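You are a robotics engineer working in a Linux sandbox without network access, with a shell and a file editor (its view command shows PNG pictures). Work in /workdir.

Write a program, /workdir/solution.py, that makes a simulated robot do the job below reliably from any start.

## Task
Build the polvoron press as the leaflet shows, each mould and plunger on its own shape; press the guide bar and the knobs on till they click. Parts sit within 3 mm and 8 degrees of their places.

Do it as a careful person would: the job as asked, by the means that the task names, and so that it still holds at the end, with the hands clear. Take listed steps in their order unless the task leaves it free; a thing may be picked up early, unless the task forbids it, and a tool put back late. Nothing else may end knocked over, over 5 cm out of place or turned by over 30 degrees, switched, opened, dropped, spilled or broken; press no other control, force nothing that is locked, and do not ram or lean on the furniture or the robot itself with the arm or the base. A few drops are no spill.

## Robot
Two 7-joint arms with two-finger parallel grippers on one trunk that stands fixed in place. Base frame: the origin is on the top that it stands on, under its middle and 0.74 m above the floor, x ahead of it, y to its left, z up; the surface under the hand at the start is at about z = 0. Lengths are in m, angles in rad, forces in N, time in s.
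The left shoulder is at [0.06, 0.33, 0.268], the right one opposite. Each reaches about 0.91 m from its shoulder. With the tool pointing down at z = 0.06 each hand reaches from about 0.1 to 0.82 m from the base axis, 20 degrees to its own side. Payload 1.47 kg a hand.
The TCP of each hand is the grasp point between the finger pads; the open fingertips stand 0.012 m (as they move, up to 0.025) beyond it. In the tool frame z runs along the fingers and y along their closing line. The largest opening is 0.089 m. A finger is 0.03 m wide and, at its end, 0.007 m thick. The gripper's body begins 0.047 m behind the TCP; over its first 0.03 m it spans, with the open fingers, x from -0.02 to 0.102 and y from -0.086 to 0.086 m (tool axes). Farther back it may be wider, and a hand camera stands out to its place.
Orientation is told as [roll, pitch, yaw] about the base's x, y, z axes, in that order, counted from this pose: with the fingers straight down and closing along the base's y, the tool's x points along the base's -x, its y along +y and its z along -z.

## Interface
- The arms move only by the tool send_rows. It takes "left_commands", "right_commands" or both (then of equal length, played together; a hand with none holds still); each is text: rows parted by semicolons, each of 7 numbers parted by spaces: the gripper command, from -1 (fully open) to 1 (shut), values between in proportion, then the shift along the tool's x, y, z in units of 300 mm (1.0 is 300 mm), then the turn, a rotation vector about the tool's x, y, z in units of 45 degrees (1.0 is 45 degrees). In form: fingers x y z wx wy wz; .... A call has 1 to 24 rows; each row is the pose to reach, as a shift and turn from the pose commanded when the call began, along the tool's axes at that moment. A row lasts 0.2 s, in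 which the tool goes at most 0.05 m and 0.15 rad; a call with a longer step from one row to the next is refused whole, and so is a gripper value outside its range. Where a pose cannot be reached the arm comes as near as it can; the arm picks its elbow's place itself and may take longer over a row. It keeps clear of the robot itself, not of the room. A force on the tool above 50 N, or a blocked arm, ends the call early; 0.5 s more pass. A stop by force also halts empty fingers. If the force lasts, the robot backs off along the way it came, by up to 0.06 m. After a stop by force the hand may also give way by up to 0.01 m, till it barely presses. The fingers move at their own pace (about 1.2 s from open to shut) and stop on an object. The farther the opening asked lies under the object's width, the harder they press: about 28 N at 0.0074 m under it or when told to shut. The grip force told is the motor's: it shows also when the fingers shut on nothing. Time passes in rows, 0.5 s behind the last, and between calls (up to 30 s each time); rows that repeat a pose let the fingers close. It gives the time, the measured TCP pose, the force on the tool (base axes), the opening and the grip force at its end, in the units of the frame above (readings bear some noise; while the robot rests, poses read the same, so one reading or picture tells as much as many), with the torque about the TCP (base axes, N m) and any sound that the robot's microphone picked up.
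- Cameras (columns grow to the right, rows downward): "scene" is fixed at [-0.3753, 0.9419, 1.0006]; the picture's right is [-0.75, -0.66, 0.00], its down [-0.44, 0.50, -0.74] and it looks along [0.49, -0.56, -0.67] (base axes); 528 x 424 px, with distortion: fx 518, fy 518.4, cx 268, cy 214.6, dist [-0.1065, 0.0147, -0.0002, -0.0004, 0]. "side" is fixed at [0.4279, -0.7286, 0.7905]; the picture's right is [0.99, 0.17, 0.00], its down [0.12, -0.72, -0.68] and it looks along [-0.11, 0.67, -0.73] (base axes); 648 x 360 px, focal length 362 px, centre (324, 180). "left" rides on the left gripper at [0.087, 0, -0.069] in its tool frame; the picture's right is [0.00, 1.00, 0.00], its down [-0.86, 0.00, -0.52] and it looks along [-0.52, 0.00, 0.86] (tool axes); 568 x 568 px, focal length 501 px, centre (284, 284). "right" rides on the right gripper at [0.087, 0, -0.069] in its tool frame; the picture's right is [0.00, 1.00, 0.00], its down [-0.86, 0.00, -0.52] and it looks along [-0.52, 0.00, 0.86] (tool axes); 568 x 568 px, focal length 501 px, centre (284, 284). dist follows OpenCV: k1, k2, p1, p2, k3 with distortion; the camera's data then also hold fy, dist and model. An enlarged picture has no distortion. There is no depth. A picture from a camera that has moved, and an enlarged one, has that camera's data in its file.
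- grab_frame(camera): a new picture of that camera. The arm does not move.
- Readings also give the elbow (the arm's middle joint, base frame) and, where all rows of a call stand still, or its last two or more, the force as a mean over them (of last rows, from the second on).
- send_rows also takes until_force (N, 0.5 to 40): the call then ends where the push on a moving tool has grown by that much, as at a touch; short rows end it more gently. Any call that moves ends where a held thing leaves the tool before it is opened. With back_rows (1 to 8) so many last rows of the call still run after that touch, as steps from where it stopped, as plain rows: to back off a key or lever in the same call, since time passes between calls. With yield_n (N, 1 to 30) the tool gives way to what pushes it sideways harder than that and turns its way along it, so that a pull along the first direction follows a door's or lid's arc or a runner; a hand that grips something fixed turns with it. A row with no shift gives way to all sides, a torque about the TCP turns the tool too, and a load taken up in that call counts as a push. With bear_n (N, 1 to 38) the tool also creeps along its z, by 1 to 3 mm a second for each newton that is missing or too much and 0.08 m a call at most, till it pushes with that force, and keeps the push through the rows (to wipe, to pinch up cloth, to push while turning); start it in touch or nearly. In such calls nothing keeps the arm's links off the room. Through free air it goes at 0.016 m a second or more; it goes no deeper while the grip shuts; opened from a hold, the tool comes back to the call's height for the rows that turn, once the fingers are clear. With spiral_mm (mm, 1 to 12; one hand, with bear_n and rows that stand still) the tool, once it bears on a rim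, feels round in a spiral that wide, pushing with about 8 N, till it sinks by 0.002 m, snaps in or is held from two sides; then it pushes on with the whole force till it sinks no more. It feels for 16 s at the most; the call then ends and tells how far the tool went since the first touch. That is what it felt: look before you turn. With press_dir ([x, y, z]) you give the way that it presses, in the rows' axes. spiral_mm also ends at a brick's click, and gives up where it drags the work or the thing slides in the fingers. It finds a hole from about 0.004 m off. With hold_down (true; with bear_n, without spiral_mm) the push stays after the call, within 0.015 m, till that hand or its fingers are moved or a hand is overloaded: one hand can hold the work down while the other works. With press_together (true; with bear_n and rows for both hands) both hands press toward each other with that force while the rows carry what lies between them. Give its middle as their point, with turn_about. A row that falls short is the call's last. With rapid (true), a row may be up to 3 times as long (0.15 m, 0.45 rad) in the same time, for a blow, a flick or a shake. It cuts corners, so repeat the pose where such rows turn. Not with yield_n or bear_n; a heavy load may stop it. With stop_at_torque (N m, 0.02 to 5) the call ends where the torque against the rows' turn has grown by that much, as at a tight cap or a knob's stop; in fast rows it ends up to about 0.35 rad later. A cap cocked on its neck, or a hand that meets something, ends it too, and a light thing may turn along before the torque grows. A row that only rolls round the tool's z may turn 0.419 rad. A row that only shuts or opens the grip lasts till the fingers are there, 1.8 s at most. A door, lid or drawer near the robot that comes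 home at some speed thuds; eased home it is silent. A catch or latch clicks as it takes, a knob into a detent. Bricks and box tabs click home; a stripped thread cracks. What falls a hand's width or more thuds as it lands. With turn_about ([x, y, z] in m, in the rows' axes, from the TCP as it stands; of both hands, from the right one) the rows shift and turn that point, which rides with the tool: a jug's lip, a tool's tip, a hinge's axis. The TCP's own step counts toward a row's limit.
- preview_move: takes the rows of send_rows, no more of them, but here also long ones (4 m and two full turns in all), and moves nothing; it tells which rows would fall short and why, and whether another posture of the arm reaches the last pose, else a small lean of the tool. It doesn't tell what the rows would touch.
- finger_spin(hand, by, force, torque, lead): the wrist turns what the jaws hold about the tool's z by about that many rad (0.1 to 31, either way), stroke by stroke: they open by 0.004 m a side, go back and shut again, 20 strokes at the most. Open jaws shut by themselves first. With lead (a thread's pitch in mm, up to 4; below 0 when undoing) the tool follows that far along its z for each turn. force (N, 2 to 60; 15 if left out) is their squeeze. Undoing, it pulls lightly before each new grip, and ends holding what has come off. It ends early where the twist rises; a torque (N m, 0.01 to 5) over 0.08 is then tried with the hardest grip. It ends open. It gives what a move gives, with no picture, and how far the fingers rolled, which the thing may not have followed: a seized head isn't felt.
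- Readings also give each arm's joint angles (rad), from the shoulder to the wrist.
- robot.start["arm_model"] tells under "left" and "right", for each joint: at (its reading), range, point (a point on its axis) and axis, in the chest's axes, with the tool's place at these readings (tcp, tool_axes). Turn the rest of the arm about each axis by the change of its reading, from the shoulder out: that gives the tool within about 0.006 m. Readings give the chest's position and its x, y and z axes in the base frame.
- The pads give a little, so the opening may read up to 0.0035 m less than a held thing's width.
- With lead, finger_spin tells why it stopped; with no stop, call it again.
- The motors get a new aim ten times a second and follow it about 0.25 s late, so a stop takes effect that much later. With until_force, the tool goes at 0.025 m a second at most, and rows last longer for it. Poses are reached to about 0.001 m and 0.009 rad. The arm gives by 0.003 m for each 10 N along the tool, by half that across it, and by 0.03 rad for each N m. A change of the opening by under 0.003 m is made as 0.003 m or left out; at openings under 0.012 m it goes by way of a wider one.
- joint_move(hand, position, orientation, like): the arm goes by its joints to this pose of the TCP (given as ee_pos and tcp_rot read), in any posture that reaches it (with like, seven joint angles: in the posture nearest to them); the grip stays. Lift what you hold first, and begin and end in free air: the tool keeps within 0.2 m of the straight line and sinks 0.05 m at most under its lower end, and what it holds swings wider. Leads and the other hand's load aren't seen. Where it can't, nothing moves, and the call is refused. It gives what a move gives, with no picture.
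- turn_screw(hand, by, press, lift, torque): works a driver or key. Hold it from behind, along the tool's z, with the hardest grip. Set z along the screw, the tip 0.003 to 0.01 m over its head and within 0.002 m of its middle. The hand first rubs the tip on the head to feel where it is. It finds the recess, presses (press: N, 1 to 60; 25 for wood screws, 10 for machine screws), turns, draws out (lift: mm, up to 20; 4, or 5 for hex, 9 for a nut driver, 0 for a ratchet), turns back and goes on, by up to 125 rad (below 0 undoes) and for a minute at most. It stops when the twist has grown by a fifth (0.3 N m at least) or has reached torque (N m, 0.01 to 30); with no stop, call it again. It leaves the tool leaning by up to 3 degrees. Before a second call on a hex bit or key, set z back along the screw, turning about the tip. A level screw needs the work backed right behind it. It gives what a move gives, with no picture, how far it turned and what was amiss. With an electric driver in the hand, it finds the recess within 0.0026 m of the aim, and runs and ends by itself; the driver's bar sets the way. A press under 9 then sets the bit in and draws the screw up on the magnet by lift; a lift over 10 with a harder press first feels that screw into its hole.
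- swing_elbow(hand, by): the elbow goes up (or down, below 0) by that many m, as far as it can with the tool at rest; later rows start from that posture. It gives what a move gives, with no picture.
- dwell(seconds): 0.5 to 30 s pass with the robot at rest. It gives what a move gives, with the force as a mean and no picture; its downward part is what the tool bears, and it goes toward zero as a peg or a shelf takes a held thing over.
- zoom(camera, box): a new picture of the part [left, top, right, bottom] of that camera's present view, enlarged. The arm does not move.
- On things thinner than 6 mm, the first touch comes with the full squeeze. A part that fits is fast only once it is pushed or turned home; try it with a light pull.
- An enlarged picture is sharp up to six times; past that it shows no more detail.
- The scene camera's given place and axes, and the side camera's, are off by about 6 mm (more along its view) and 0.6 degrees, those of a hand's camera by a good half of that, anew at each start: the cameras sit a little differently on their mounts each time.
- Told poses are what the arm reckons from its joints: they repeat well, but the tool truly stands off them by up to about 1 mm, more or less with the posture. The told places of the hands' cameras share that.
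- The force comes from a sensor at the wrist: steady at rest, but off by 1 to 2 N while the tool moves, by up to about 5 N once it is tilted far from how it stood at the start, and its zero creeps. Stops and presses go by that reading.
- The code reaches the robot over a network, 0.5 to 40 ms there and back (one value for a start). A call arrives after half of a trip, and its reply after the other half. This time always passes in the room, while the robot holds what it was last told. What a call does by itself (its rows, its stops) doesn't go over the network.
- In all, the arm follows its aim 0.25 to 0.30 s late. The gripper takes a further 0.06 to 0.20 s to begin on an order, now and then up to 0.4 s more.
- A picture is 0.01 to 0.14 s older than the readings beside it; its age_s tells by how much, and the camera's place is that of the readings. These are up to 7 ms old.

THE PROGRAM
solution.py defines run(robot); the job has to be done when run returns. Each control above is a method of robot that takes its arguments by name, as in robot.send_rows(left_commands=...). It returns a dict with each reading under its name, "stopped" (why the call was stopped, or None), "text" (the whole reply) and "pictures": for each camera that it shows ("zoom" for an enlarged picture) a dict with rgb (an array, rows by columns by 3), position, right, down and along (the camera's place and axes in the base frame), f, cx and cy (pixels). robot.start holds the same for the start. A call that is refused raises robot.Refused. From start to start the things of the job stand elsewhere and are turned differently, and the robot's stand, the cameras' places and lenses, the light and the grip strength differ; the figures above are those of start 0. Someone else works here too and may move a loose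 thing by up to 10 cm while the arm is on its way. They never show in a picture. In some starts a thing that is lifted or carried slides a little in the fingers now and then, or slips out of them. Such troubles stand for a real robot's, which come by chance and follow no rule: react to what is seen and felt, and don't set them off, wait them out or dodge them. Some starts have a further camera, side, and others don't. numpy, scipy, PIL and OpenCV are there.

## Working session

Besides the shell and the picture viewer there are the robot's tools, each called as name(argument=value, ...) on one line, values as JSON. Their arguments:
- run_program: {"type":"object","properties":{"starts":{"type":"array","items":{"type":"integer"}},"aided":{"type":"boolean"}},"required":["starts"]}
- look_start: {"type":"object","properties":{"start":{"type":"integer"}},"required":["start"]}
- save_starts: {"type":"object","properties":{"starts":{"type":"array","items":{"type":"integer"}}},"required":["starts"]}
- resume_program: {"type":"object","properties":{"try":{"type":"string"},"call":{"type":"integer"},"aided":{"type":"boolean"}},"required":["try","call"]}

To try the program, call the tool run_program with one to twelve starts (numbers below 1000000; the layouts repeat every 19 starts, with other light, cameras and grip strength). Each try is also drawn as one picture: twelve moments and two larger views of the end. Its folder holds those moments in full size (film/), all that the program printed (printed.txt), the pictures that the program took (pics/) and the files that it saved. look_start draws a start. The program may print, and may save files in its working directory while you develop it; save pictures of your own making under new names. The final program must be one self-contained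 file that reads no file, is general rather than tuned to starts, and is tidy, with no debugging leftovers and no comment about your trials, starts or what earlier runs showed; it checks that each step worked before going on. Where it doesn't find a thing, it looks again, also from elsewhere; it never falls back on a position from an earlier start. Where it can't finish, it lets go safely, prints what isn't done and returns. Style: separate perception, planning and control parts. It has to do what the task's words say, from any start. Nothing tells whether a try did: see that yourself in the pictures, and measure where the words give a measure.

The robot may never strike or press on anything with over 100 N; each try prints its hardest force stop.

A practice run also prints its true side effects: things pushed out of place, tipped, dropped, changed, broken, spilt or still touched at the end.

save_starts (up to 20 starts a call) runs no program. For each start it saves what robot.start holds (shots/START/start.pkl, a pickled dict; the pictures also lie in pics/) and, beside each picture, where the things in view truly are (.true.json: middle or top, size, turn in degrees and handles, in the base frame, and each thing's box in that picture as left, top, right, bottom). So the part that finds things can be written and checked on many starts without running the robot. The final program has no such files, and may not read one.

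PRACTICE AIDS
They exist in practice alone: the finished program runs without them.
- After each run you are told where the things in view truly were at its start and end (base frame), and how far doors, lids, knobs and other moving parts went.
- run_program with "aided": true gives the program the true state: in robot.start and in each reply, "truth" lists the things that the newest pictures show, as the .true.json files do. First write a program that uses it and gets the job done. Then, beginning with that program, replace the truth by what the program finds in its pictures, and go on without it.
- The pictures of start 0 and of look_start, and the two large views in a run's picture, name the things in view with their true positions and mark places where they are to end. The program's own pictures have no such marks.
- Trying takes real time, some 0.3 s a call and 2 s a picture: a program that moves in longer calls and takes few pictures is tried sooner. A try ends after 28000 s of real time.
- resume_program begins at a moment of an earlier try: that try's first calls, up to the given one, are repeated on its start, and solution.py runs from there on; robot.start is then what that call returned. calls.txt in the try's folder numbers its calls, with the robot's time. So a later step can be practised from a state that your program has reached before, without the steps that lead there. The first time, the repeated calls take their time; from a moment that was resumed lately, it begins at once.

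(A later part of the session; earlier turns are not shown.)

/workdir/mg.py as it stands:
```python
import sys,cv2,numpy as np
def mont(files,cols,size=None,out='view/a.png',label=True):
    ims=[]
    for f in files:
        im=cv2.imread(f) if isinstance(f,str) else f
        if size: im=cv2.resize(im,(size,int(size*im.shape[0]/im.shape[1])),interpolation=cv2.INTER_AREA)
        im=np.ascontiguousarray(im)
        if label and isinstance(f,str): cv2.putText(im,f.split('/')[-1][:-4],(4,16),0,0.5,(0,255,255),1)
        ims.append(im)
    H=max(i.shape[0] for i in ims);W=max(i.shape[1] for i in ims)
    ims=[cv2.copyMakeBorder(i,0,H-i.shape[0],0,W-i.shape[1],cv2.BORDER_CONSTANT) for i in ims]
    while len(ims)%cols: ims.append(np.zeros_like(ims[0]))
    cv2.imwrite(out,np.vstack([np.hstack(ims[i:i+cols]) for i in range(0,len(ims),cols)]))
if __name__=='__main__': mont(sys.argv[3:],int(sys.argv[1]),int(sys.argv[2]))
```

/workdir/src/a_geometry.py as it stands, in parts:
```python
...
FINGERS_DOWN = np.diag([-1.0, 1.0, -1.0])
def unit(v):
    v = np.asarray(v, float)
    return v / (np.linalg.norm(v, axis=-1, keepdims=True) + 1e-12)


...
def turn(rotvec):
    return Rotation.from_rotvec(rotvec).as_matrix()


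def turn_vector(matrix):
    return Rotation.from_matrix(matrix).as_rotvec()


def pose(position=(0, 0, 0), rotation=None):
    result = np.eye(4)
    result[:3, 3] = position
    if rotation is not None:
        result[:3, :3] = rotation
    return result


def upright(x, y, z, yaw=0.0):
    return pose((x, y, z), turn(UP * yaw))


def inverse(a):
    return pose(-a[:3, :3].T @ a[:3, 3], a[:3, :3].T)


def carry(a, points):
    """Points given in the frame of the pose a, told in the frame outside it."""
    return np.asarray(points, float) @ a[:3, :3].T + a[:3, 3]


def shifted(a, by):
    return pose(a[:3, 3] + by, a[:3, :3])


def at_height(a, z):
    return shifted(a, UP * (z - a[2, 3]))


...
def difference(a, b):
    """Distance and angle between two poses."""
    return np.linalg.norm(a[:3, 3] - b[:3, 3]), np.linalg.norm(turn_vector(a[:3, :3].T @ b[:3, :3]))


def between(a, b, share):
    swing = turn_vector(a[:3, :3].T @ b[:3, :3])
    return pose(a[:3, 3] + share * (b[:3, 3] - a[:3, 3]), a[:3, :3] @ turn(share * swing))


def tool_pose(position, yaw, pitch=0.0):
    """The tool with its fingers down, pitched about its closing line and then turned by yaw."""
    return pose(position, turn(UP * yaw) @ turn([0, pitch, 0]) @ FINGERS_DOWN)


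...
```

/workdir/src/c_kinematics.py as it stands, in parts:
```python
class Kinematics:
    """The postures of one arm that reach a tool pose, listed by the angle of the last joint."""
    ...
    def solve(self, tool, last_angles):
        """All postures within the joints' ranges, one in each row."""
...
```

```bash
cd /workdir; cat $(ls -d runs/* | tail -1)/printed.txt
```

```text
like [-0.02 -0.66  0.01  2.46  0.01  1.33 -2.15] 2.0340042114257812
jm 2.7 [-0.   -0.65  0.01  2.46  0.    1.33 -2.14] err [ 0.6  0.7 -0.3] [-0.08 -0.33  0.53] {}
like [ 0.02 -0.61 -0.01  2.52 -0.01  1.23  1.15] 1.6861841678619385
jm 4.9 [ 0.   -0.61  0.    2.52 -0.    1.23  1.14] err [ 0.1  0.  -0.3] [-0.06  0.33  0.54] {}
([0.36, 0.33, 0.12], -2) 6.1 [-0.01 -0.42  0.01  2.78  0.    0.78  1.14] err [-0.3  0.   0.1] [-0.01  0.33  0.56] {}
([0.36, 0.1, 0.2], -2) 7.9 [ 0.21 -0.3   0.42  2.4   0.14  1.02  1.69] err [-0.7 -0.5  0.3] [0.02 0.32 0.56] {}
([0.36, 0.1, 0.2], -3.14) 10.2 [ 0.36 -0.28  0.28  2.41  0.09  1.01  0.58] err [-0.2 -0.3 -0.2] [0.02 0.33 0.56] {}
([0.36, 0.1, 0.2], -4.5) 12.8 [ 0.53 -0.28  0.12  2.41  0.04  1.   -0.73] err [-0.1 -0.3 -0.5] [0.03 0.34 0.56] {}
([0.36, 0.1, 0.2], -5.8) 15.4 [ 0.68 -0.27 -0.03  2.41 -0.01  1.01 -2.  ] err [0.3 0.  0.1] [0.04 0.35 0.56] {}
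([0.36, -0.1, 0.2], -5.8) 17.7 [ 0.81  0.21  0.16  1.87 -0.04  1.07 -1.67] err [ 0.1  1.  -0.1] [0.13 0.24 0.54] {}
([0.36, -0.1, 0.2], -4) 21.6 [ 1.    0.2  -0.05  1.87  0.02  1.07  0.09] err [-0.1  0.4 -0.1] [0.12 0.24 0.54] {}
([0.36, 0.33, 0.2], -3.14) 24.2 [ 0.48 -0.63 -0.44  2.63 -0.28  1.11  0.25] err [-0.4  0.6 -0.3] [-0.05  0.41  0.53] {}
([0.3, 0.33, 0.12], -3.14) 25.4 [ 0.38 -0.76 -0.44  2.95 -0.37  0.93  0.28] err [-0.2  0.2 -0.4] [-0.09  0.41  0.51] {}
([0.26, 0.33, 0.12], -3.14) 26.1 [ 0.31 -1.   -0.39  3.07 -0.37  1.07  0.28] err [-0.2 -0.1 -0.5] [-0.14  0.42  0.47] {}
([0.23, 0.33, 0.12], -3.14) 26.9 [ 0.28 -1.23 -0.37  3.14 -0.37  1.23  0.28] err [ 0.6 -0.4  0.1] [-0.18  0.42  0.41] {}
([0.2, 0.33, 0.12], -3.14) 27.7 [ 0.61 -1.71 -0.72  3.16 -0.72  1.69  0.62] err [0.3 0.3 0.4] [-0.16  0.53  0.26] {}
([0.36, 0.33, 0.2], -3.14) 29.1 [ 1.16 -1.03 -0.93  2.57 -0.77  1.42  0.7 ] err [ 0.1 -0.6 -0.2] [0.   0.56 0.45] {}
like [-0.   -0.57  0.    2.64  0.    1.07  0.  ] 1.6163067817687988
jm 31.2 [-0.   -0.57  0.    2.64  0.    1.07  0.  ] err [-0.2 -0.1 -0.3] [-0.05  0.33  0.54] {}
0.11 0 left hand would fall short: row 1, 2 (row 1: the arm would meet the robot's body; short by 0.019 m and 0.0 rad; no clear posture reaches the last pose from here; it does 
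0.11 -0.25 every row is in reach
0.11 -0.45 every row is in reach
0.14 0 left hand would fall short: row 2 (row 2: joint 2, 4 at its end (1 is at the shoulder); short by 0.069 m and 0.0 rad; another posture of the arm reaches the last pose)
0.14 -0.25 every row is in reach
0.14 -0.45 every row is in reach
0.17 0 left hand would fall short: row 2 (row 2: joint 2, 4 at its end (1 is at the shoulder); short by 0.011 m and 0.0 rad; another posture of the arm reaches the last pose)
0.17 -0.25 every row is in reach
0.17 -0.45 every row is in reach
0.2 0 every row is in reach
0.2 -0.25 every row is in reach
0.2 -0.45 every row is in reach
like [ 1.02 -0.27  0.03  2.4   0.01  1.01 -0.6 ] 2.680119276046753
jm 34.8 [ 0.99 -0.27  0.05  2.4   0.02  1.01 -0.62] err [ 0.  -0.1  0.1] [ 0.04 -0.35  0.56] {}
like [-0.43 -0.53  0.04  2.38  0.02  1.29 -0.4 ] 1.3055338859558105
jm 36.0 [-0.42 -0.53  0.03  2.38  0.02  1.29 -0.4 ] err [ 0.1  0.  -0.1] [-0.03  0.29  0.55] {}
[0.056, 0.215, 0.03] 0.5 right hand would fall short: row 1, 2 (row 1: the arm would meet the other arm; short by 0.102 m and 0.698 rad; no clear posture reaches the last pose from here)
[0.056, 0.215, 0.03] -0.5 right hand would fall short: row 1, 2 (row 1: the arm would meet the other arm; short by 0.153 m and 0.524 rad; no clear posture reaches the last pose from here)
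[0.056, 0.215, 0.03] -1.57 right hand would fall short: row 1, 2 (row 1: the arm would meet the other arm; short by 0.145 m and 0.035 rad; no clear posture reaches the last pose from here)
[0.056, 0.215, 0.03] -2.5 right hand would fall short: row 1, 2 (row 1: the arm would meet the other arm; short by 0.093 m and 0.314 rad; no clear posture reaches the last pose from here)
[0.117, 0.232, 0.03] 0.5 right hand would fall short: row 1, 2 (row 1: the arm would meet the other arm; short by 0.075 m and 0.559 rad; no clear posture reaches the last pose from here)
[0.117, 0.232, 0.03] -0.5 right hand would fall short: row 1, 2 (row 1: the arm would meet the other arm; short by 0.136 m and 0.506 rad; no clear posture reaches the last pose from here; it does 
[0.117, 0.232, 0.03] -1.57 right hand would fall short: row 1, 2 (row 1: the arm would meet the other arm; short by 0.094 m and 0.035 rad; no clear posture reaches the last pose from here; it does 
[0.117, 0.232, 0.03] -2.5 right hand would fall short: row 1, 2 (row 1: the arm would meet the other arm; short by 0.092 m and 0.332 rad; no clear posture reaches the last pose from here)
[0.161, 0.282, 0.03] 0.5 right hand would fall short: row 1, 2 (row 1: the arm would meet the other arm; short by 0.15 m and 0.995 rad; no clear posture reaches the last pose from here)
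[0.161, 0.282, 0.03] -0.5 right hand would fall short: row 1, 2 (row 1: the arm would meet the other arm; short by 0.155 m and 0.524 rad; no clear posture reaches the last pose from here)
[0.161, 0.282, 0.03] -1.57 right hand would fall short: row 1, 2 (row 1: the arm would meet the other arm; short by 0.088 m and 0.017 rad; no clear posture reaches the last pose from here)
[0.161, 0.282, 0.03] -2.5 right hand would fall short: row 1, 2 (row 1: the arm would meet the other arm; short by 0.123 m and 0.401 rad; no clear posture reaches the last pose from here)
[0.076, 0.189, 0.03] 0.5 right hand would fall short: row 1, 2 (row 1: the arm would meet the other arm; short by 0.076 m and 0.593 rad; no clear posture reaches the last pose from here; it does 
[0.076, 0.189, 0.03] -0.5 right hand would fall short: row 1, 2 (row 1: the arm would meet the other arm; short by 0.118 m and 0.454 rad; no clear posture reaches the last pose from here; it does 
[0.076, 0.189, 0.03] -1.57 right hand would fall short: row 1, 2 (row 1: the arm would meet the other arm; short by 0.112 m and 0.017 rad; no clear posture reaches the last pose from here; it does 
[0.076, 0.189, 0.03] -2.5 right hand would fall short: row 1, 2 (row 1: the arm would meet the other arm; short by 0.059 m and 0.227 rad; no clear posture reaches the last pose from here; it does 
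```

```bash
cd /workdir; cat > dev2.py <<'E'
import pickle,time,sys
exec(open('/workdir/src/a_geometry.py').read());exec(open('/workdir/src/c_kinematics.py').read())
np.set_printoptions(precision=3,suppress=True,linewidth=170)
LOOK=np.arcsin(0.517)
MOUNT=pose([0.087,0,-0.0694],np.array([[0,1,0],[-np.cos(LOOK),0,-np.sin(LOOK)],[-np.sin(LOOK),0,np.cos(LOOK)]]).T)
def campose(pic):
    return pose(pic['position'],Rotation.from_matrix(np.c_[pic['right'],pic['down'],pic['along']]).as_matrix())
def view_pose(target,dist,yaw,pitch):
    T=tool_pose([0,0,0],yaw,pitch);C=T@MOUNT
    return shifted(T,np.array(target)-dist*C[:3,2]-C[:3,3])
def proj(pic,P):
    d=np.atleast_2d(P)-pic['position']; z=d@pic['along']
    return np.c_[pic['f']*(d@pic['right'])/z+pic['cx'],pic['f']*(d@pic['down'])/z+pic['cy']]
def savepic(name,pic,extra=None):
    cv2.imwrite(name+'.png',np.ascontiguousarray(pic['rgb'][:,:,::-1]))
    d={k:np.array(v) for k,v in pic.items() if k!='rgb'}; d['extra']=extra
    pickle.dump(d,open(name+'.pkl','wb'))
def loadpic(name):
    d=pickle.load(open(name+'.pkl','rb'))
    if 'rgb' not in d: d['rgb']=np.ascontiguousarray(cv2.imread(name+'.png')[:,:,::-1])
    return d
class DArm:
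    def __init__(s,robot,side):
        s.r=robot;s.side=side;st=robot.start;s.g=-1.;s.last=st;s.T=s.meas()
        s.K=Kinematics(st['arm_model'][side],np.array(st['chest position']))
    def meas(s): return pose(s.last[s.side+'_ee_pos'],Rotation.from_euler('xyz',s.last[s.side+'_tcp_rot']).as_matrix()@FINGERS_DOWN)
    def rows(s,poses):
        out=[]
        for P in poses:
            D=inverse(s.T)@P
            out.append(' '.join('%.5f'%v for v in [s.g,*(D[:3,3]/0.3),*(turn_vector(D[:3,:3])/(np.pi/4))]))
        return ';'.join(out)
    def go(s,G,step=0.045,rstep=0.14,hold=0,**kw):
        d,a=difference(s.T,G);n=max(1,int(np.ceil(max(d/step,a/rstep))))
        poses=[between(s.T,G,i/n) for i in range(1,n+1)]+[G]*hold
        for k in range(0,len(poses),24):
            ch=poses[k:k+24]
            s.last=s.r.send_rows(**{s.side+'_commands':s.rows(ch)},**kw)
            s.T=ch[-1]
            if s.last['stopped'] or difference(s.T,s.meas())[0]>0.004:
                s.T=s.meas();break
        return s.last
    def posture(s,G):
        Q=s.K.solve(G,np.linspace(-2.95,2.95,60))
        if not len(Q): return None
        return Q[np.argmin(Q[:,2]**2+Q[:,4]**2+0.05*Q[:,0]**2+3*(np.abs(Q[:,6])>2.8))]
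    def jm(s,G):
        q=s.posture(G)
        if q is None or abs(q[4])>1.5: print('no posture',G[:3,3],q);return False
        try: s.last=s.r.joint_move(hand=s.side,position=G[:3,3].tolist(),orientation=Rotation.from_matrix(G[:3,:3]@FINGERS_DOWN).as_euler('xyz').tolist(),like=q.tolist())
        except s.r.Refused as e: print('refused',e);return False
        s.T=G;return True
    def travel(s,G,safe=0.2):
        if s.T[2,3]<safe-0.005: s.go(at_height(s.T,safe))
        if not s.jm(at_height(G,max(safe,G[2,3]))): return False
        if G[2,3]<safe: s.go(G)
        return True
    def grip(s,w):
        s.g=float(np.clip(1-2*w/0.0887,-1,1)); return s.go(s.T)
    def shot(s,name,zooms=(),verbose=True):
        s.last=rd=s.r.dwell(seconds=0.5)
        pic=s.r.grab_frame(camera=s.side)['pictures'][s.side]
        ex={k:rd[s.side+'_'+k] for k in('ee_pos','tcp_rot','joint angles','width')}; ex['side']=s.side;ex['aim']=s.T
        savepic(name,pic,ex)
        E=campose(pic)@inverse(MOUNT)
        if verbose: print(name,'err mm',(E[:3,3]-s.T[:3,3])*1000,1000*turn_vector(E[:3,:3]@s.T[:3,:3].T),np.round(ex['joint angles'],1))
        for i,(P,h) in enumerate(zooms):
            u=proj(pic,P)[0]; u=np.clip(u,h,568-h)
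            savepic(f'{name}_z{i}',s.r.zoom(camera=s.side,box=[int(u[0])-h,int(u[1])-h,int(u[0])+h,int(u[1])+h])['pictures']['zoom'],ex)
        return pic
E
cat > solution.py <<'E'
exec(open('/workdir/dev2.py').read())
def run(robot):
    T={t['name']:t for t in robot.start['truth']}
    L=DArm(robot,'left');Rr=DArm(robot,'right')
    b=np.array([0.337,0.013,0.012]); y=np.radians(14); ex=np.array([np.cos(y),np.sin(y),0])
    L.travel(tool_pose([0.3,0.36,0.3],-3.14))
    for A,sg in((Rr,0),(L,-1.7)):
        k=0
        for yaw,pitch,dist in [(0,0.54,0.36),(-0.6,0.2,0.36),(-1.33,0.54,0.36),(-1.33,-0.1,0.38),(-2.1,0.3,0.36),(-2.9,0.54,0.36),(-3.6,0.2,0.38),(-4.4,0.54,0.34),(-4.4,0.,0.36)]:
            if not A.travel(view_pose(b,dist,yaw+sg,pitch)): continue
            zs=[(b+ex*d,55) for d in (-0.104,-0.052,0,0.052,0.104)] if k in(0,3,8) and sg==0 else [(b+ex*d,110) for d in (-0.08,0.08)]
            if k in (3,8) and sg==0: zs+=[(b+ex*d+[0,0,0.05],90) for d in(-0.14,0.14)]
            A.shot(f'bed{A.side[0]}{k}',zs);k+=1
        if sg: break
        for n in ['round','square','triangular','six-sided','oval']:
            c=np.array(T[n+' plunger']['centre'])
            for j,(yaw,pitch,dist) in enumerate([(0,0.54,0.22),(-1.57,-0.2,0.27),(-4.4,-0.2,0.27)] if n!='oval' else [(-2.2,0.0,0.25),(-2.2,-0.3,0.25)]):
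                if Rr.travel(view_pose(c,dist,yaw,pitch)): Rr.shot(f'pl_{n}{j}',[(c-[0,0,0.03*(j==0)],55 if j==0 else 85)])
        c=np.array([0.35,-0.44,0.02])
        for j,(yaw,pitch,dist) in enumerate([(-1.57,0.54,0.36),(-1.57,-0.1,0.36),(-4.7,0.2,0.36)]):
            if Rr.travel(view_pose(c,dist,yaw,pitch)): Rr.shot(f'bar{j}',[(c+[d,0,0],70) for d in(-0.14,-0.05,0.05,0.14)])
        Rr.travel(tool_pose([0.3,-0.36,0.3],-3.14))
    for n in ['round mould','square mould','oval mould','triangular mould','six-sided mould','red knob']:
        c=np.array(T[n]['centre'])
        for j,(yaw,pitch,dist) in enumerate([(-1.57,0.54,0.22),(-1.57,-0.2,0.22),(-4.2,-0.2,0.22)]):
            if L.travel(view_pose(c,dist,yaw,pitch)): L.shot(f'mo_{n.split()[0]}{j}',[(c,70)])
E
```

```text
(no output)
```

run_program(starts=[0], aided=true)

```text
start 0: the program ran to its end; ended at 268 s after 317 calls; force stops 0; side effects: none; picture: runs/005_start0/film.png
truly, at the start (base frame, m): press bed middle [0.337, 0.013, 0.055], turned 14.0 degrees; round mould middle [0.433, 0.235, 0.016], turned -144.0 degrees; round plunger middle [0.364, -0.173, 0.039], turned -155.0 degrees; square mould middle [0.256, 0.207, 0.016], turned -175.0 degrees; square plunger middle [0.463, -0.141, 0.039], turned -43.0 degrees; oval mould middle [0.447, 0.314, 0.016], turned 64.0 degrees; oval plunger middle [0.13, -0.206, 0.039], turned 77.0 degrees; triangular mould middle [0.344, 0.225, 0.016], turned -13.0 degrees; triangular plunger middle [0.44, -0.214, 0.043], turned 87.0 degrees; six-sided mould middle [0.269, 0.298, 0.016], turned 40.0 degrees; six-sided plunger middle [0.327, -0.275, 0.043], turned -12.0 degrees; red knob middle [0.411, 0.388, 0.014], turned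 -90.0 degrees; blue knob middle [0.221, 0.424, 0.014], turned -46.0 degrees; yellow knob middle [0.467, 0.388, 0.014], turned -90.0 degrees; green knob middle [0.299, 0.388, 0.014], turned -90.0 degrees; purple knob middle [0.355, 0.388, 0.014], turned -90.0 degrees
truly, at the end (base frame, m): press bed middle [0.337, 0.013, 0.055], turned 14.0 degrees; round mould middle [0.433, 0.235, 0.016], turned -144.0 degrees; round plunger middle [0.364, -0.173, 0.039], turned -155.0 degrees; square mould middle [0.256, 0.207, 0.016], turned -175.0 degrees; square plunger middle [0.463, -0.141, 0.039], turned -43.0 degrees; oval mould middle [0.447, 0.314, 0.016], turned 64.0 degrees; oval plunger middle [0.13, -0.206, 0.039], turned 77.0 degrees; triangular mould middle [0.344, 0.225, 0.016], turned -13.0 degrees; triangular plunger middle [0.44, -0.214, 0.043], turned 87.0 degrees; six-sided mould middle [0.269, 0.298, 0.016], turned 40.0 degrees; six-sided plunger middle [0.327, -0.275, 0.043], turned -12.0 degrees; red knob middle [0.411, 0.388, 0.014], turned -90.0 degrees; blue knob middle [0.221, 0.424, 0.014], turned -46.0 degrees; yellow knob middle [0.467, 0.388, 0.014], turned -90.0 degrees; green knob middle [0.299, 0.388, 0.014], turned -90.0 degrees; purple knob middle [0.355, 0.388, 0.014], turned -90.0 degrees
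0.8 -0.2  0.1  2.1 -0.2  1.2  1.7]
bedl2 err mm [-0.866 -0.159 -0.141] [ 0.456 -1.061  4.464] [ 0.8 -0.4  0.4  2.4 -0.4  1.   1.5]
bedl3 err mm [-1.082  0.503  0.057] [-1.202  0.864  0.422] [0.3 0.2 0.4 1.7 0.  1.3 0.7]
bedl4 err mm [-1.218 -0.03  -0.149] [ 2.894 -1.336  3.42 ] [ 0.8 -0.3  0.   2.3 -0.1  0.8  0.2]
bedl5 err mm [-0.884  0.502 -0.035] [-0.823 -1.14   1.756] [ 1.  -0.6 -0.3  2.6  0.3  0.7 -1. ]
bedl6 err mm [-0.955  0.43  -0.039] [-0.336 -2.563 -0.169] [ 0.9 -0.2  0.   2.1  0.2  1.2 -1.4]
bedl7 err mm [-0.004  0.437 -0.317] [ 1.819 -1.782  1.053] [ 0.6  0.2 -0.   1.8  0.4  1.6 -2.4]
bedl8 err mm [-0.325  0.301 -0.102] [-1.647 -2.098  4.8  ] [ 1.2 -0.3 -0.1  2.3 -0.   1.2 -1.9]
mo_round0 err mm [-1.084  0.055 -0.357] [-1.059  3.199 -1.302] [ 0.4  0.1  0.2  2.2 -0.5  1.2  2.4]
mo_round1 err mm [-0.247 -0.273  0.51 ] [0.239 2.726 1.748] [-0.  -0.2  0.   2.5  0.3  0.8  1.4]
mo_round2 err mm [-0.834  0.416  0.07 ] [-2.445 -1.097  4.606] [-0.8  0.2  1.2  2.2 -0.4  1.  -0.4]
mo_square0 err mm [-0.955  0.373  0.061] [1.042 1.657 3.001] [ 0.9 -0.2  0.   2.6 -0.3  1.3  2.7]
mo_square1 err mm [-0.464 -0.305  0.177] [1.585 0.473 0.415] [ 0.3 -1.  -0.1  3.1  0.1  1.   1.7]
mo_square2 err mm [-1.217  0.778 -0.002] [1.184 1.266 3.014] [ 0.6 -0.4  0.1  2.7 -0.1  1.  -0.3]
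mo_oval0 err mm [-0.439 -0.274 -0.159] [ 1.543 -1.197  0.906] [ 0.8  0.  -0.4  2.3 -0.6  1.1  2.3]
mo_oval1 err mm [-0.753  0.071 -0.075] [ 1.094 -0.712  2.949] [-0.2 -0.1  0.1  2.5  0.3  0.8  1.2]
mo_oval2 err mm [-0.566  0.653 -0.017] [0.535 0.059 0.808] [ 0.4  0.1 -0.2  2.3 -0.2  1.  -0.7]
mo_triangular0 err mm [-0.902 -0.33  -0.086] [ 4.843 -1.294  1.606] [ 0.5 -0.1  0.2  2.4 -0.4  1.2  2.5]
mo_triangular1 err mm [-0.763 -0.375  0.32 ] [ 2.157 -0.203  4.127] [ 0.1 -0.5 -0.1  2.8  0.2  0.8  1.5]
mo_triangular2 err mm [-1.408  0.017  0.479] [1.461 2.443 4.541] [ 0.3 -0.1  0.2  2.5 -0.1  1.  -0.5]
mo_six-sided0 err mm [-1.064 -0.394  0.123] [-0.558  1.706  2.901] [ 0.5 -0.5  0.3  2.8 -0.3  1.2  2.4]
mo_six-sided1 err mm [-0.682  0.085 -0.202] [ 1.377 -1.584  1.197] [-0.1 -0.9 -0.2  3.   0.1  1.   1.3]
mo_six-sided2 err mm [-1.209  0.213  0.449] [1.389 1.95  2.518] [ 0.3 -0.5  0.1  2.8 -0.1  1.  -0.6]
mo_red0 err mm [-0.47  -0.301  0.014] [ 2.242  1.301 -0.898] [-0.1 -0.2  0.3  2.5 -0.6  1.   2.2]
mo_red1 err mm [-0.263 -0.441 -0.161] [-3.083  0.282  1.336] [-0.4 -0.1  0.1  2.5  0.3  0.9  1. ]
mo_red2 err mm [-1.35   0.235  0.234] [ 2.507 -2.383  3.224] [-0.1 -0.1  0.2  2.4 -0.2  0.9 -0.9]
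```

```bash
cd /workdir; head -36 $(ls -d runs/* | tail -1)/printed.txt
```

```text
bedr0 err mm [-0.497 -0.357 -0.161] [ 1.3   -0.957  0.202] [ 0.4  0.3  0.3  1.5  0.2  1.7 -2.4]
bedr1 err mm [-0.228  0.101 -0.049] [-0.034  2.754 -2.842] [ 0.5 -0.1  0.4  2.1  0.3  1.2 -1.7]
bedr2 err mm [-0.774 -0.559  0.039] [-2.82  -3.129  0.354] [ 0.9 -0.4 -0.2  2.4  0.5  0.9 -1.4]
bedr3 err mm [-0.309 -0.765  0.024] [2.539 4.932 2.516] [ 1.   0.3  0.2  1.6 -0.1  1.3 -0.7]
bedr4 err mm [-0.652 -0.657  0.08 ] [ 0.336 -3.448  0.396] [ 0.7 -0.3  0.2  2.3  0.1  0.8 -0.2]
bedr5 err mm [-0.935 -1.259  0.66 ] [1.602 1.925 3.649] [ 0.7 -0.5  0.3  2.5 -0.3  0.7  1. ]
bedr6 err mm [-0.947 -0.724  0.442] [2.008 1.553 3.159] [ 0.4 -0.1  0.4  2.  -0.2  1.2  1.3]
bedr7 err mm [-0.432 -0.375  0.263] [ 1.243  1.211 -1.168] [ 1.2  0.3 -0.   1.6 -0.3  1.6  2.5]
bedr8 err mm [-0.732  0.135  0.025] [-3.862 -0.045  4.049] [ 0.7 -0.3 -0.   2.2 -0.   1.2  1.9]
pl_round0 err mm [-0.817 -0.155  0.119] [-1.906 -0.457  3.697] [-0.4  0.3  0.8  2.   0.   1.4 -2.7]
pl_round1 err mm [-0.395 -0.972  0.319] [-0.963 -0.402  0.397] [ 0.6 -0.1  0.1  2.3 -0.1  1.1 -0.8]
pl_round2 err mm [-1.09   0.08   0.557] [-0.666 -3.382  2.177] [ 0.1 -0.4  0.   2.5  0.2  1.   1.2]
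pl_square0 err mm [-0.223 -0.389  0.154] [-2.151 -1.357  0.896] [ 0.   0.6  0.4  1.5  0.   1.6 -2.7]
pl_square1 err mm [-0.331 -1.018  0.506] [-3.864  1.482  3.01 ] [ 0.7  0.2  0.   1.9 -0.2  1.2 -0.8]
pl_square2 err mm [-0.403 -0.122  0.53 ] [ 3.101 -2.782  5.17 ] [ 1.  -0.  -0.9  2.2  0.2  1.   1.3]
pl_triangular0 err mm [-0.479 -0.715  0.296] [-2.401  0.143  0.896] [-0.4  0.5  0.7  1.7 -0.1  1.6 -2.7]
pl_triangular1 err mm [-0.453 -0.461 -0.006] [-2.732 -0.278  1.893] [-0.4 -0.   0.9  2.2 -0.2  1.1 -0.9]
pl_triangular2 err mm [-0.581 -0.01   0.453] [ 1.621 -4.017  5.607] [ 0.  -0.1 -0.   2.3  0.2  1.1  1.1]
pl_six-sided0 err mm [-0.376 -0.251  0.535] [ 0.592 -0.857  4.801] [-1.8 -1.7  1.2  2.1  1.   2.3  2.1]
pl_six-sided1 err mm [-0.569 -0.76   0.597] [-0.749  0.858  3.323] [ 0.5 -0.5  0.1  2.6 -0.1  1.1 -0.9]
pl_six-sided2 err mm [-0.91  -0.25   0.394] [ 5.075 -0.251  2.815] [-0.  -0.5 -0.2  2.6  0.1  1.1  1. ]
pl_oval0 err mm [-0.68  -0.651  0.414] [ 0.541 -1.012 -4.076] [ 1.  -1.1  0.1  3.   0.1  1.3  0. ]
pl_oval1 err mm [-1.176 -1.185  0.304] [1.137 0.69  2.809] [ 1.  -0.5  0.   2.7  0.   1.3  0. ]
bar0 err mm [-0.45  -0.432 -0.062] [1.642 0.904 1.102] [-0.5 -0.2 -0.3  2.2  0.3  1.6 -2.3]
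bar1 err mm [-0.348 -0.665  0.327] [ 1.482 -0.879 -0.786] [ 0.  -0.6  0.1  2.5 -0.1  1.2 -1.5]
bar2 err mm [-0.527  0.006  0.605] [2.693 0.862 3.526] [-0.4 -0.6  0.   2.5 -0.2  1.2  1.2]
bedl0 err mm [-0.768 -0.201  0.154] [3.921 0.439 3.47 ] [ 1.   0.3  0.1  1.6 -0.3  1.7  2.6]
bedl1 err mm [-0.697 -0.007 -0.419] [0.681 4.321 4.054] [ 0.8 -0.2  0.1  2.1 -0.2  1.2  1.7]
bedl2 err mm [-0.866 -0.159 -0.141] [ 0.456 -1.061  4.464] [ 0.8 -0.4  0.4  2.4 -0.4  1.   1.5]
bedl3 err mm [-1.082  0.503  0.057] [-1.202  0.864  0.422] [0.3 0.2 0.4 1.7 0.  1.3 0.7]
bedl4 err mm [-1.218 -0.03  -0.149] [ 2.894 -1.336  3.42 ] [ 0.8 -0.3  0.   2.3 -0.1  0.8  0.2]
bedl5 err mm [-0.884  0.502 -0.035] [-0.823 -1.14   1.756] [ 1.  -0.6 -0.3  2.6  0.3  0.7 -1. ]
bedl6 err mm [-0.955  0.43  -0.039] [-0.336 -2.563 -0.169] [ 0.9 -0.2  0.   2.1  0.2  1.2 -1.4]
bedl7 err mm [-0.004  0.437 -0.317] [ 1.819 -1.782  1.053] [ 0.6  0.2 -0.   1.8  0.4  1.6 -2.4]
bedl8 err mm [-0.325  0.301 -0.102] [-1.647 -2.098  4.8  ] [ 1.2 -0.3 -0.1  2.3 -0.   1.2 -1.9]
mo_round0 err mm [-1.084  0.055 -0.357] [-1.059  3.199 -1.302] [ 0.4  0.1  0.2  2.2 -0.5  1.2  2.4]
```

```bash
cd /workdir; D=runs/005_start0; python3 mg.py 4 400 $D/pl_round0_z0.png $D/pl_round1_z0.png $D/pl_square2_z0.png $D/pl_triangular0_z0.png $D/pl_triangular1_z0.png $D/pl_six-sided2_z0.png $D/pl_oval1_z0.png $D/pl_oval0.png $D/bar0.png $D/bar1.png $D/bar1_z0.png $D/bar2_z2.png
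```

```text
(no output)
```

View /workdir/view/a.png

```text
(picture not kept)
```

```bash
cd /workdir; cat > cal1.py <<'E'
exec(open('dev2.py').read())
import glob
from scipy.optimize import least_squares
D='runs/005_start0/'
B=upright(0.337,0.013,0,np.radians(14))
def dots(pic):
    rgb=pic['rgb'].astype(np.float32);out={}
    for i in range(5):
        P=carry(B,[(i-2)*0.052,-0.034,0.014]);u=proj(pic,P)[0]
        r=pic['f']*0.006/np.linalg.norm(P-pic['position']);h=int(2.6*r)
        if u.min()<h or u.max()>567-h: continue
        x0,y0=int(u[0])-h,int(u[1])-h;c=cv2.GaussianBlur(rgb[y0:y0+2*h,x0:x0+2*h],(0,0),0.7)
        ch=c/c.sum(2,keepdims=True);ref=np.median(ch.reshape(-1,3),0)
        dirn=unit([[1,-.5,-.5],[-.7,-.2,1],[.6,.3,-1],[-.6,1,-.4],[0,-.8,.8]][i])
        d=(ch-ref)@dirn
        top=np.percentile(d,96);n,lab,st,cen=cv2.connectedComponentsWithStats((d>top/2).astype(np.uint8))
        if n<2 or top<0.05: continue
        k=1+np.argmin(np.linalg.norm(cen[1:]-h,axis=1)+1000*(st[1:,4]<r*r))
        if not 0.6<st[k,4]/(np.pi*r*r)<1.3 or st[k,0]==0 or st[k,1]==0 or st[k,0]+st[k,2]>=2*h or st[k,1]+st[k,3]>=2*h: continue
        out[i]=cen[k]+[x0,y0]
    return out
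obs=[]
for f in sorted(glob.glob(D+'bed*.pkl')):
    pic=loadpic(f[:-4])
    for i,u in dots(pic).items(): obs.append((f[len(D):-4],pic,campose(pic),i,u))
print(len(obs))
def res(x,full=False):
    M={'r':pose(x[0:3]*MM,turn(x[3:6]*MM)),'l':pose(x[6:9]*MM,turn(x[9:12]*MM))}
    P=x[12:27].reshape(5,3)*MM;r=[]
    for n,pic,C,i,u in obs:
        p=carry(inverse(C@M[n[3]]),carry(B,P[i]))
        r.append((p[:2]/p[2]-(u+x[27]-[pic['cx'],pic['cy']])/pic['f'])*p[2]*1000)
    return np.array(r) if full else np.ravel(r)
x0=np.r_[np.zeros(12),np.ravel([[(i-2)*52,-34,14] for i in range(5)]),0.5]
s=least_squares(res,x0,loss='soft_l1',f_scale=0.3)
print(s.x[:12].reshape(2,6));print(s.x[12:27].reshape(5,3),s.x[27])
r=res(s.x,True);print('rms',np.sqrt(np.mean(r**2)))
names=sorted({o[0][:5] for o in obs})
for n in names:
    k=[j for j,o in enumerate(obs) if o[0][:5]==n];print(n,len(k),np.median(r[k],0),r[k].std(0))
np.save('cal0.npy',s.x)
E
python3 cal1.py
```

```text
139
[[ 0.512 -2.106  8.112  6.988 -5.191 16.17 ]
 [ 2.426 -1.834  3.369  3.153 -5.454 18.32 ]]
[[-102.879  -33.785   20.263]
 [ -51.992  -34.561   20.271]
 [  -1.109  -35.303   20.3  ]
 [  49.773  -36.094   20.224]
 [ 100.71   -36.836   20.179]] 0.4901208249553556
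rms 0.24483279636364488
bedl0 10 [ 0.127 -0.007] [0.089 0.136]
bedl1 9 [0.054 0.285] [0.061 0.038]
bedl2 9 [0.344 0.193] [0.054 0.091]
bedl3 10 [-0.103 -0.145] [0.042 0.069]
bedl4 9 [ 0.192 -0.171] [0.082 0.052]
bedl5 9 [-0.044 -0.319] [0.093 0.031]
bedl6 9 [-0.117  0.097] [0.127 0.09 ]
bedl7 9 [-0.067  0.038] [0.042 0.074]
bedl8 10 [-0.373  0.089] [0.04  0.069]
bedr0 5 [ 0.526 -0.03 ] [0.053 0.155]
bedr1 5 [ 0.018 -0.285] [0.132 0.081]
bedr2 8 [ 0.126 -0.235] [0.207 0.092]
bedr4 5 [-0.252 -0.084] [0.102 0.164]
bedr5 9 [-0.229 -0.069] [0.054 0.223]
bedr6 9 [-0.217  0.148] [0.074 0.043]
bedr7 9 [0.374 0.389] [0.257 0.043]
bedr8 5 [-0.041 -0.036] [0.099 0.06 ]
```

```bash
cd /workdir; cat > ortho.py <<'E'
exec(open('dev2.py').read())
from mg import mont
D='runs/005_start0/'
def ortho(pic,T,half=0.03,n=480):
    g=(np.arange(n)-(n-1)/2)*2*half/n;X,Y=np.meshgrid(g,-g)
    u=proj(pic,carry(T,np.c_[X.ravel(),Y.ravel(),0*X.ravel()]))-0.5
    im=cv2.remap(pic['rgb'][:,:,::-1].copy(),u[:,0].reshape(n,n).astype(np.float32),u[:,1].reshape(n,n).astype(np.float32),cv2.INTER_LINEAR)
    for k in range(-int(half*200),int(half*200)+1):
        p=int(round(k*0.005/(2*half/n)+(n-1)/2));l=12 if k%2==0 else 6
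        for a in (0,n-l):
            cv2.line(im,(p,a),(p,a+l),(0,255,0));cv2.line(im,(a,p),(a+l,p),(0,255,0))
    return im
if __name__=='__main__':
    ims=[]
    # side elevations: the plane through the axis facing the camera
    def elev(name,c,half):
        pic=loadpic(D+name);d=np.array(c)-pic['position'];d[2]=0;d=unit(d);r=np.cross(d,UP)
        return ortho(pic,pose(c,np.c_[r,UP,-d]),half)
    B=upright(0.337,0.013,0,np.radians(14))
    ims.append(elev('pl_six-sided2_z0',[0.327,-0.275,0.044],0.05))
    ims.append(elev('bedr8_z5',carry(B,[-0.14,0,0.06]),0.07))
    ims.append(elev('mo_red1_z0',[0.411,0.388,0.014],0.03))
    mont(ims,3)
E
python3 ortho.py
```

```text
(no output)
```

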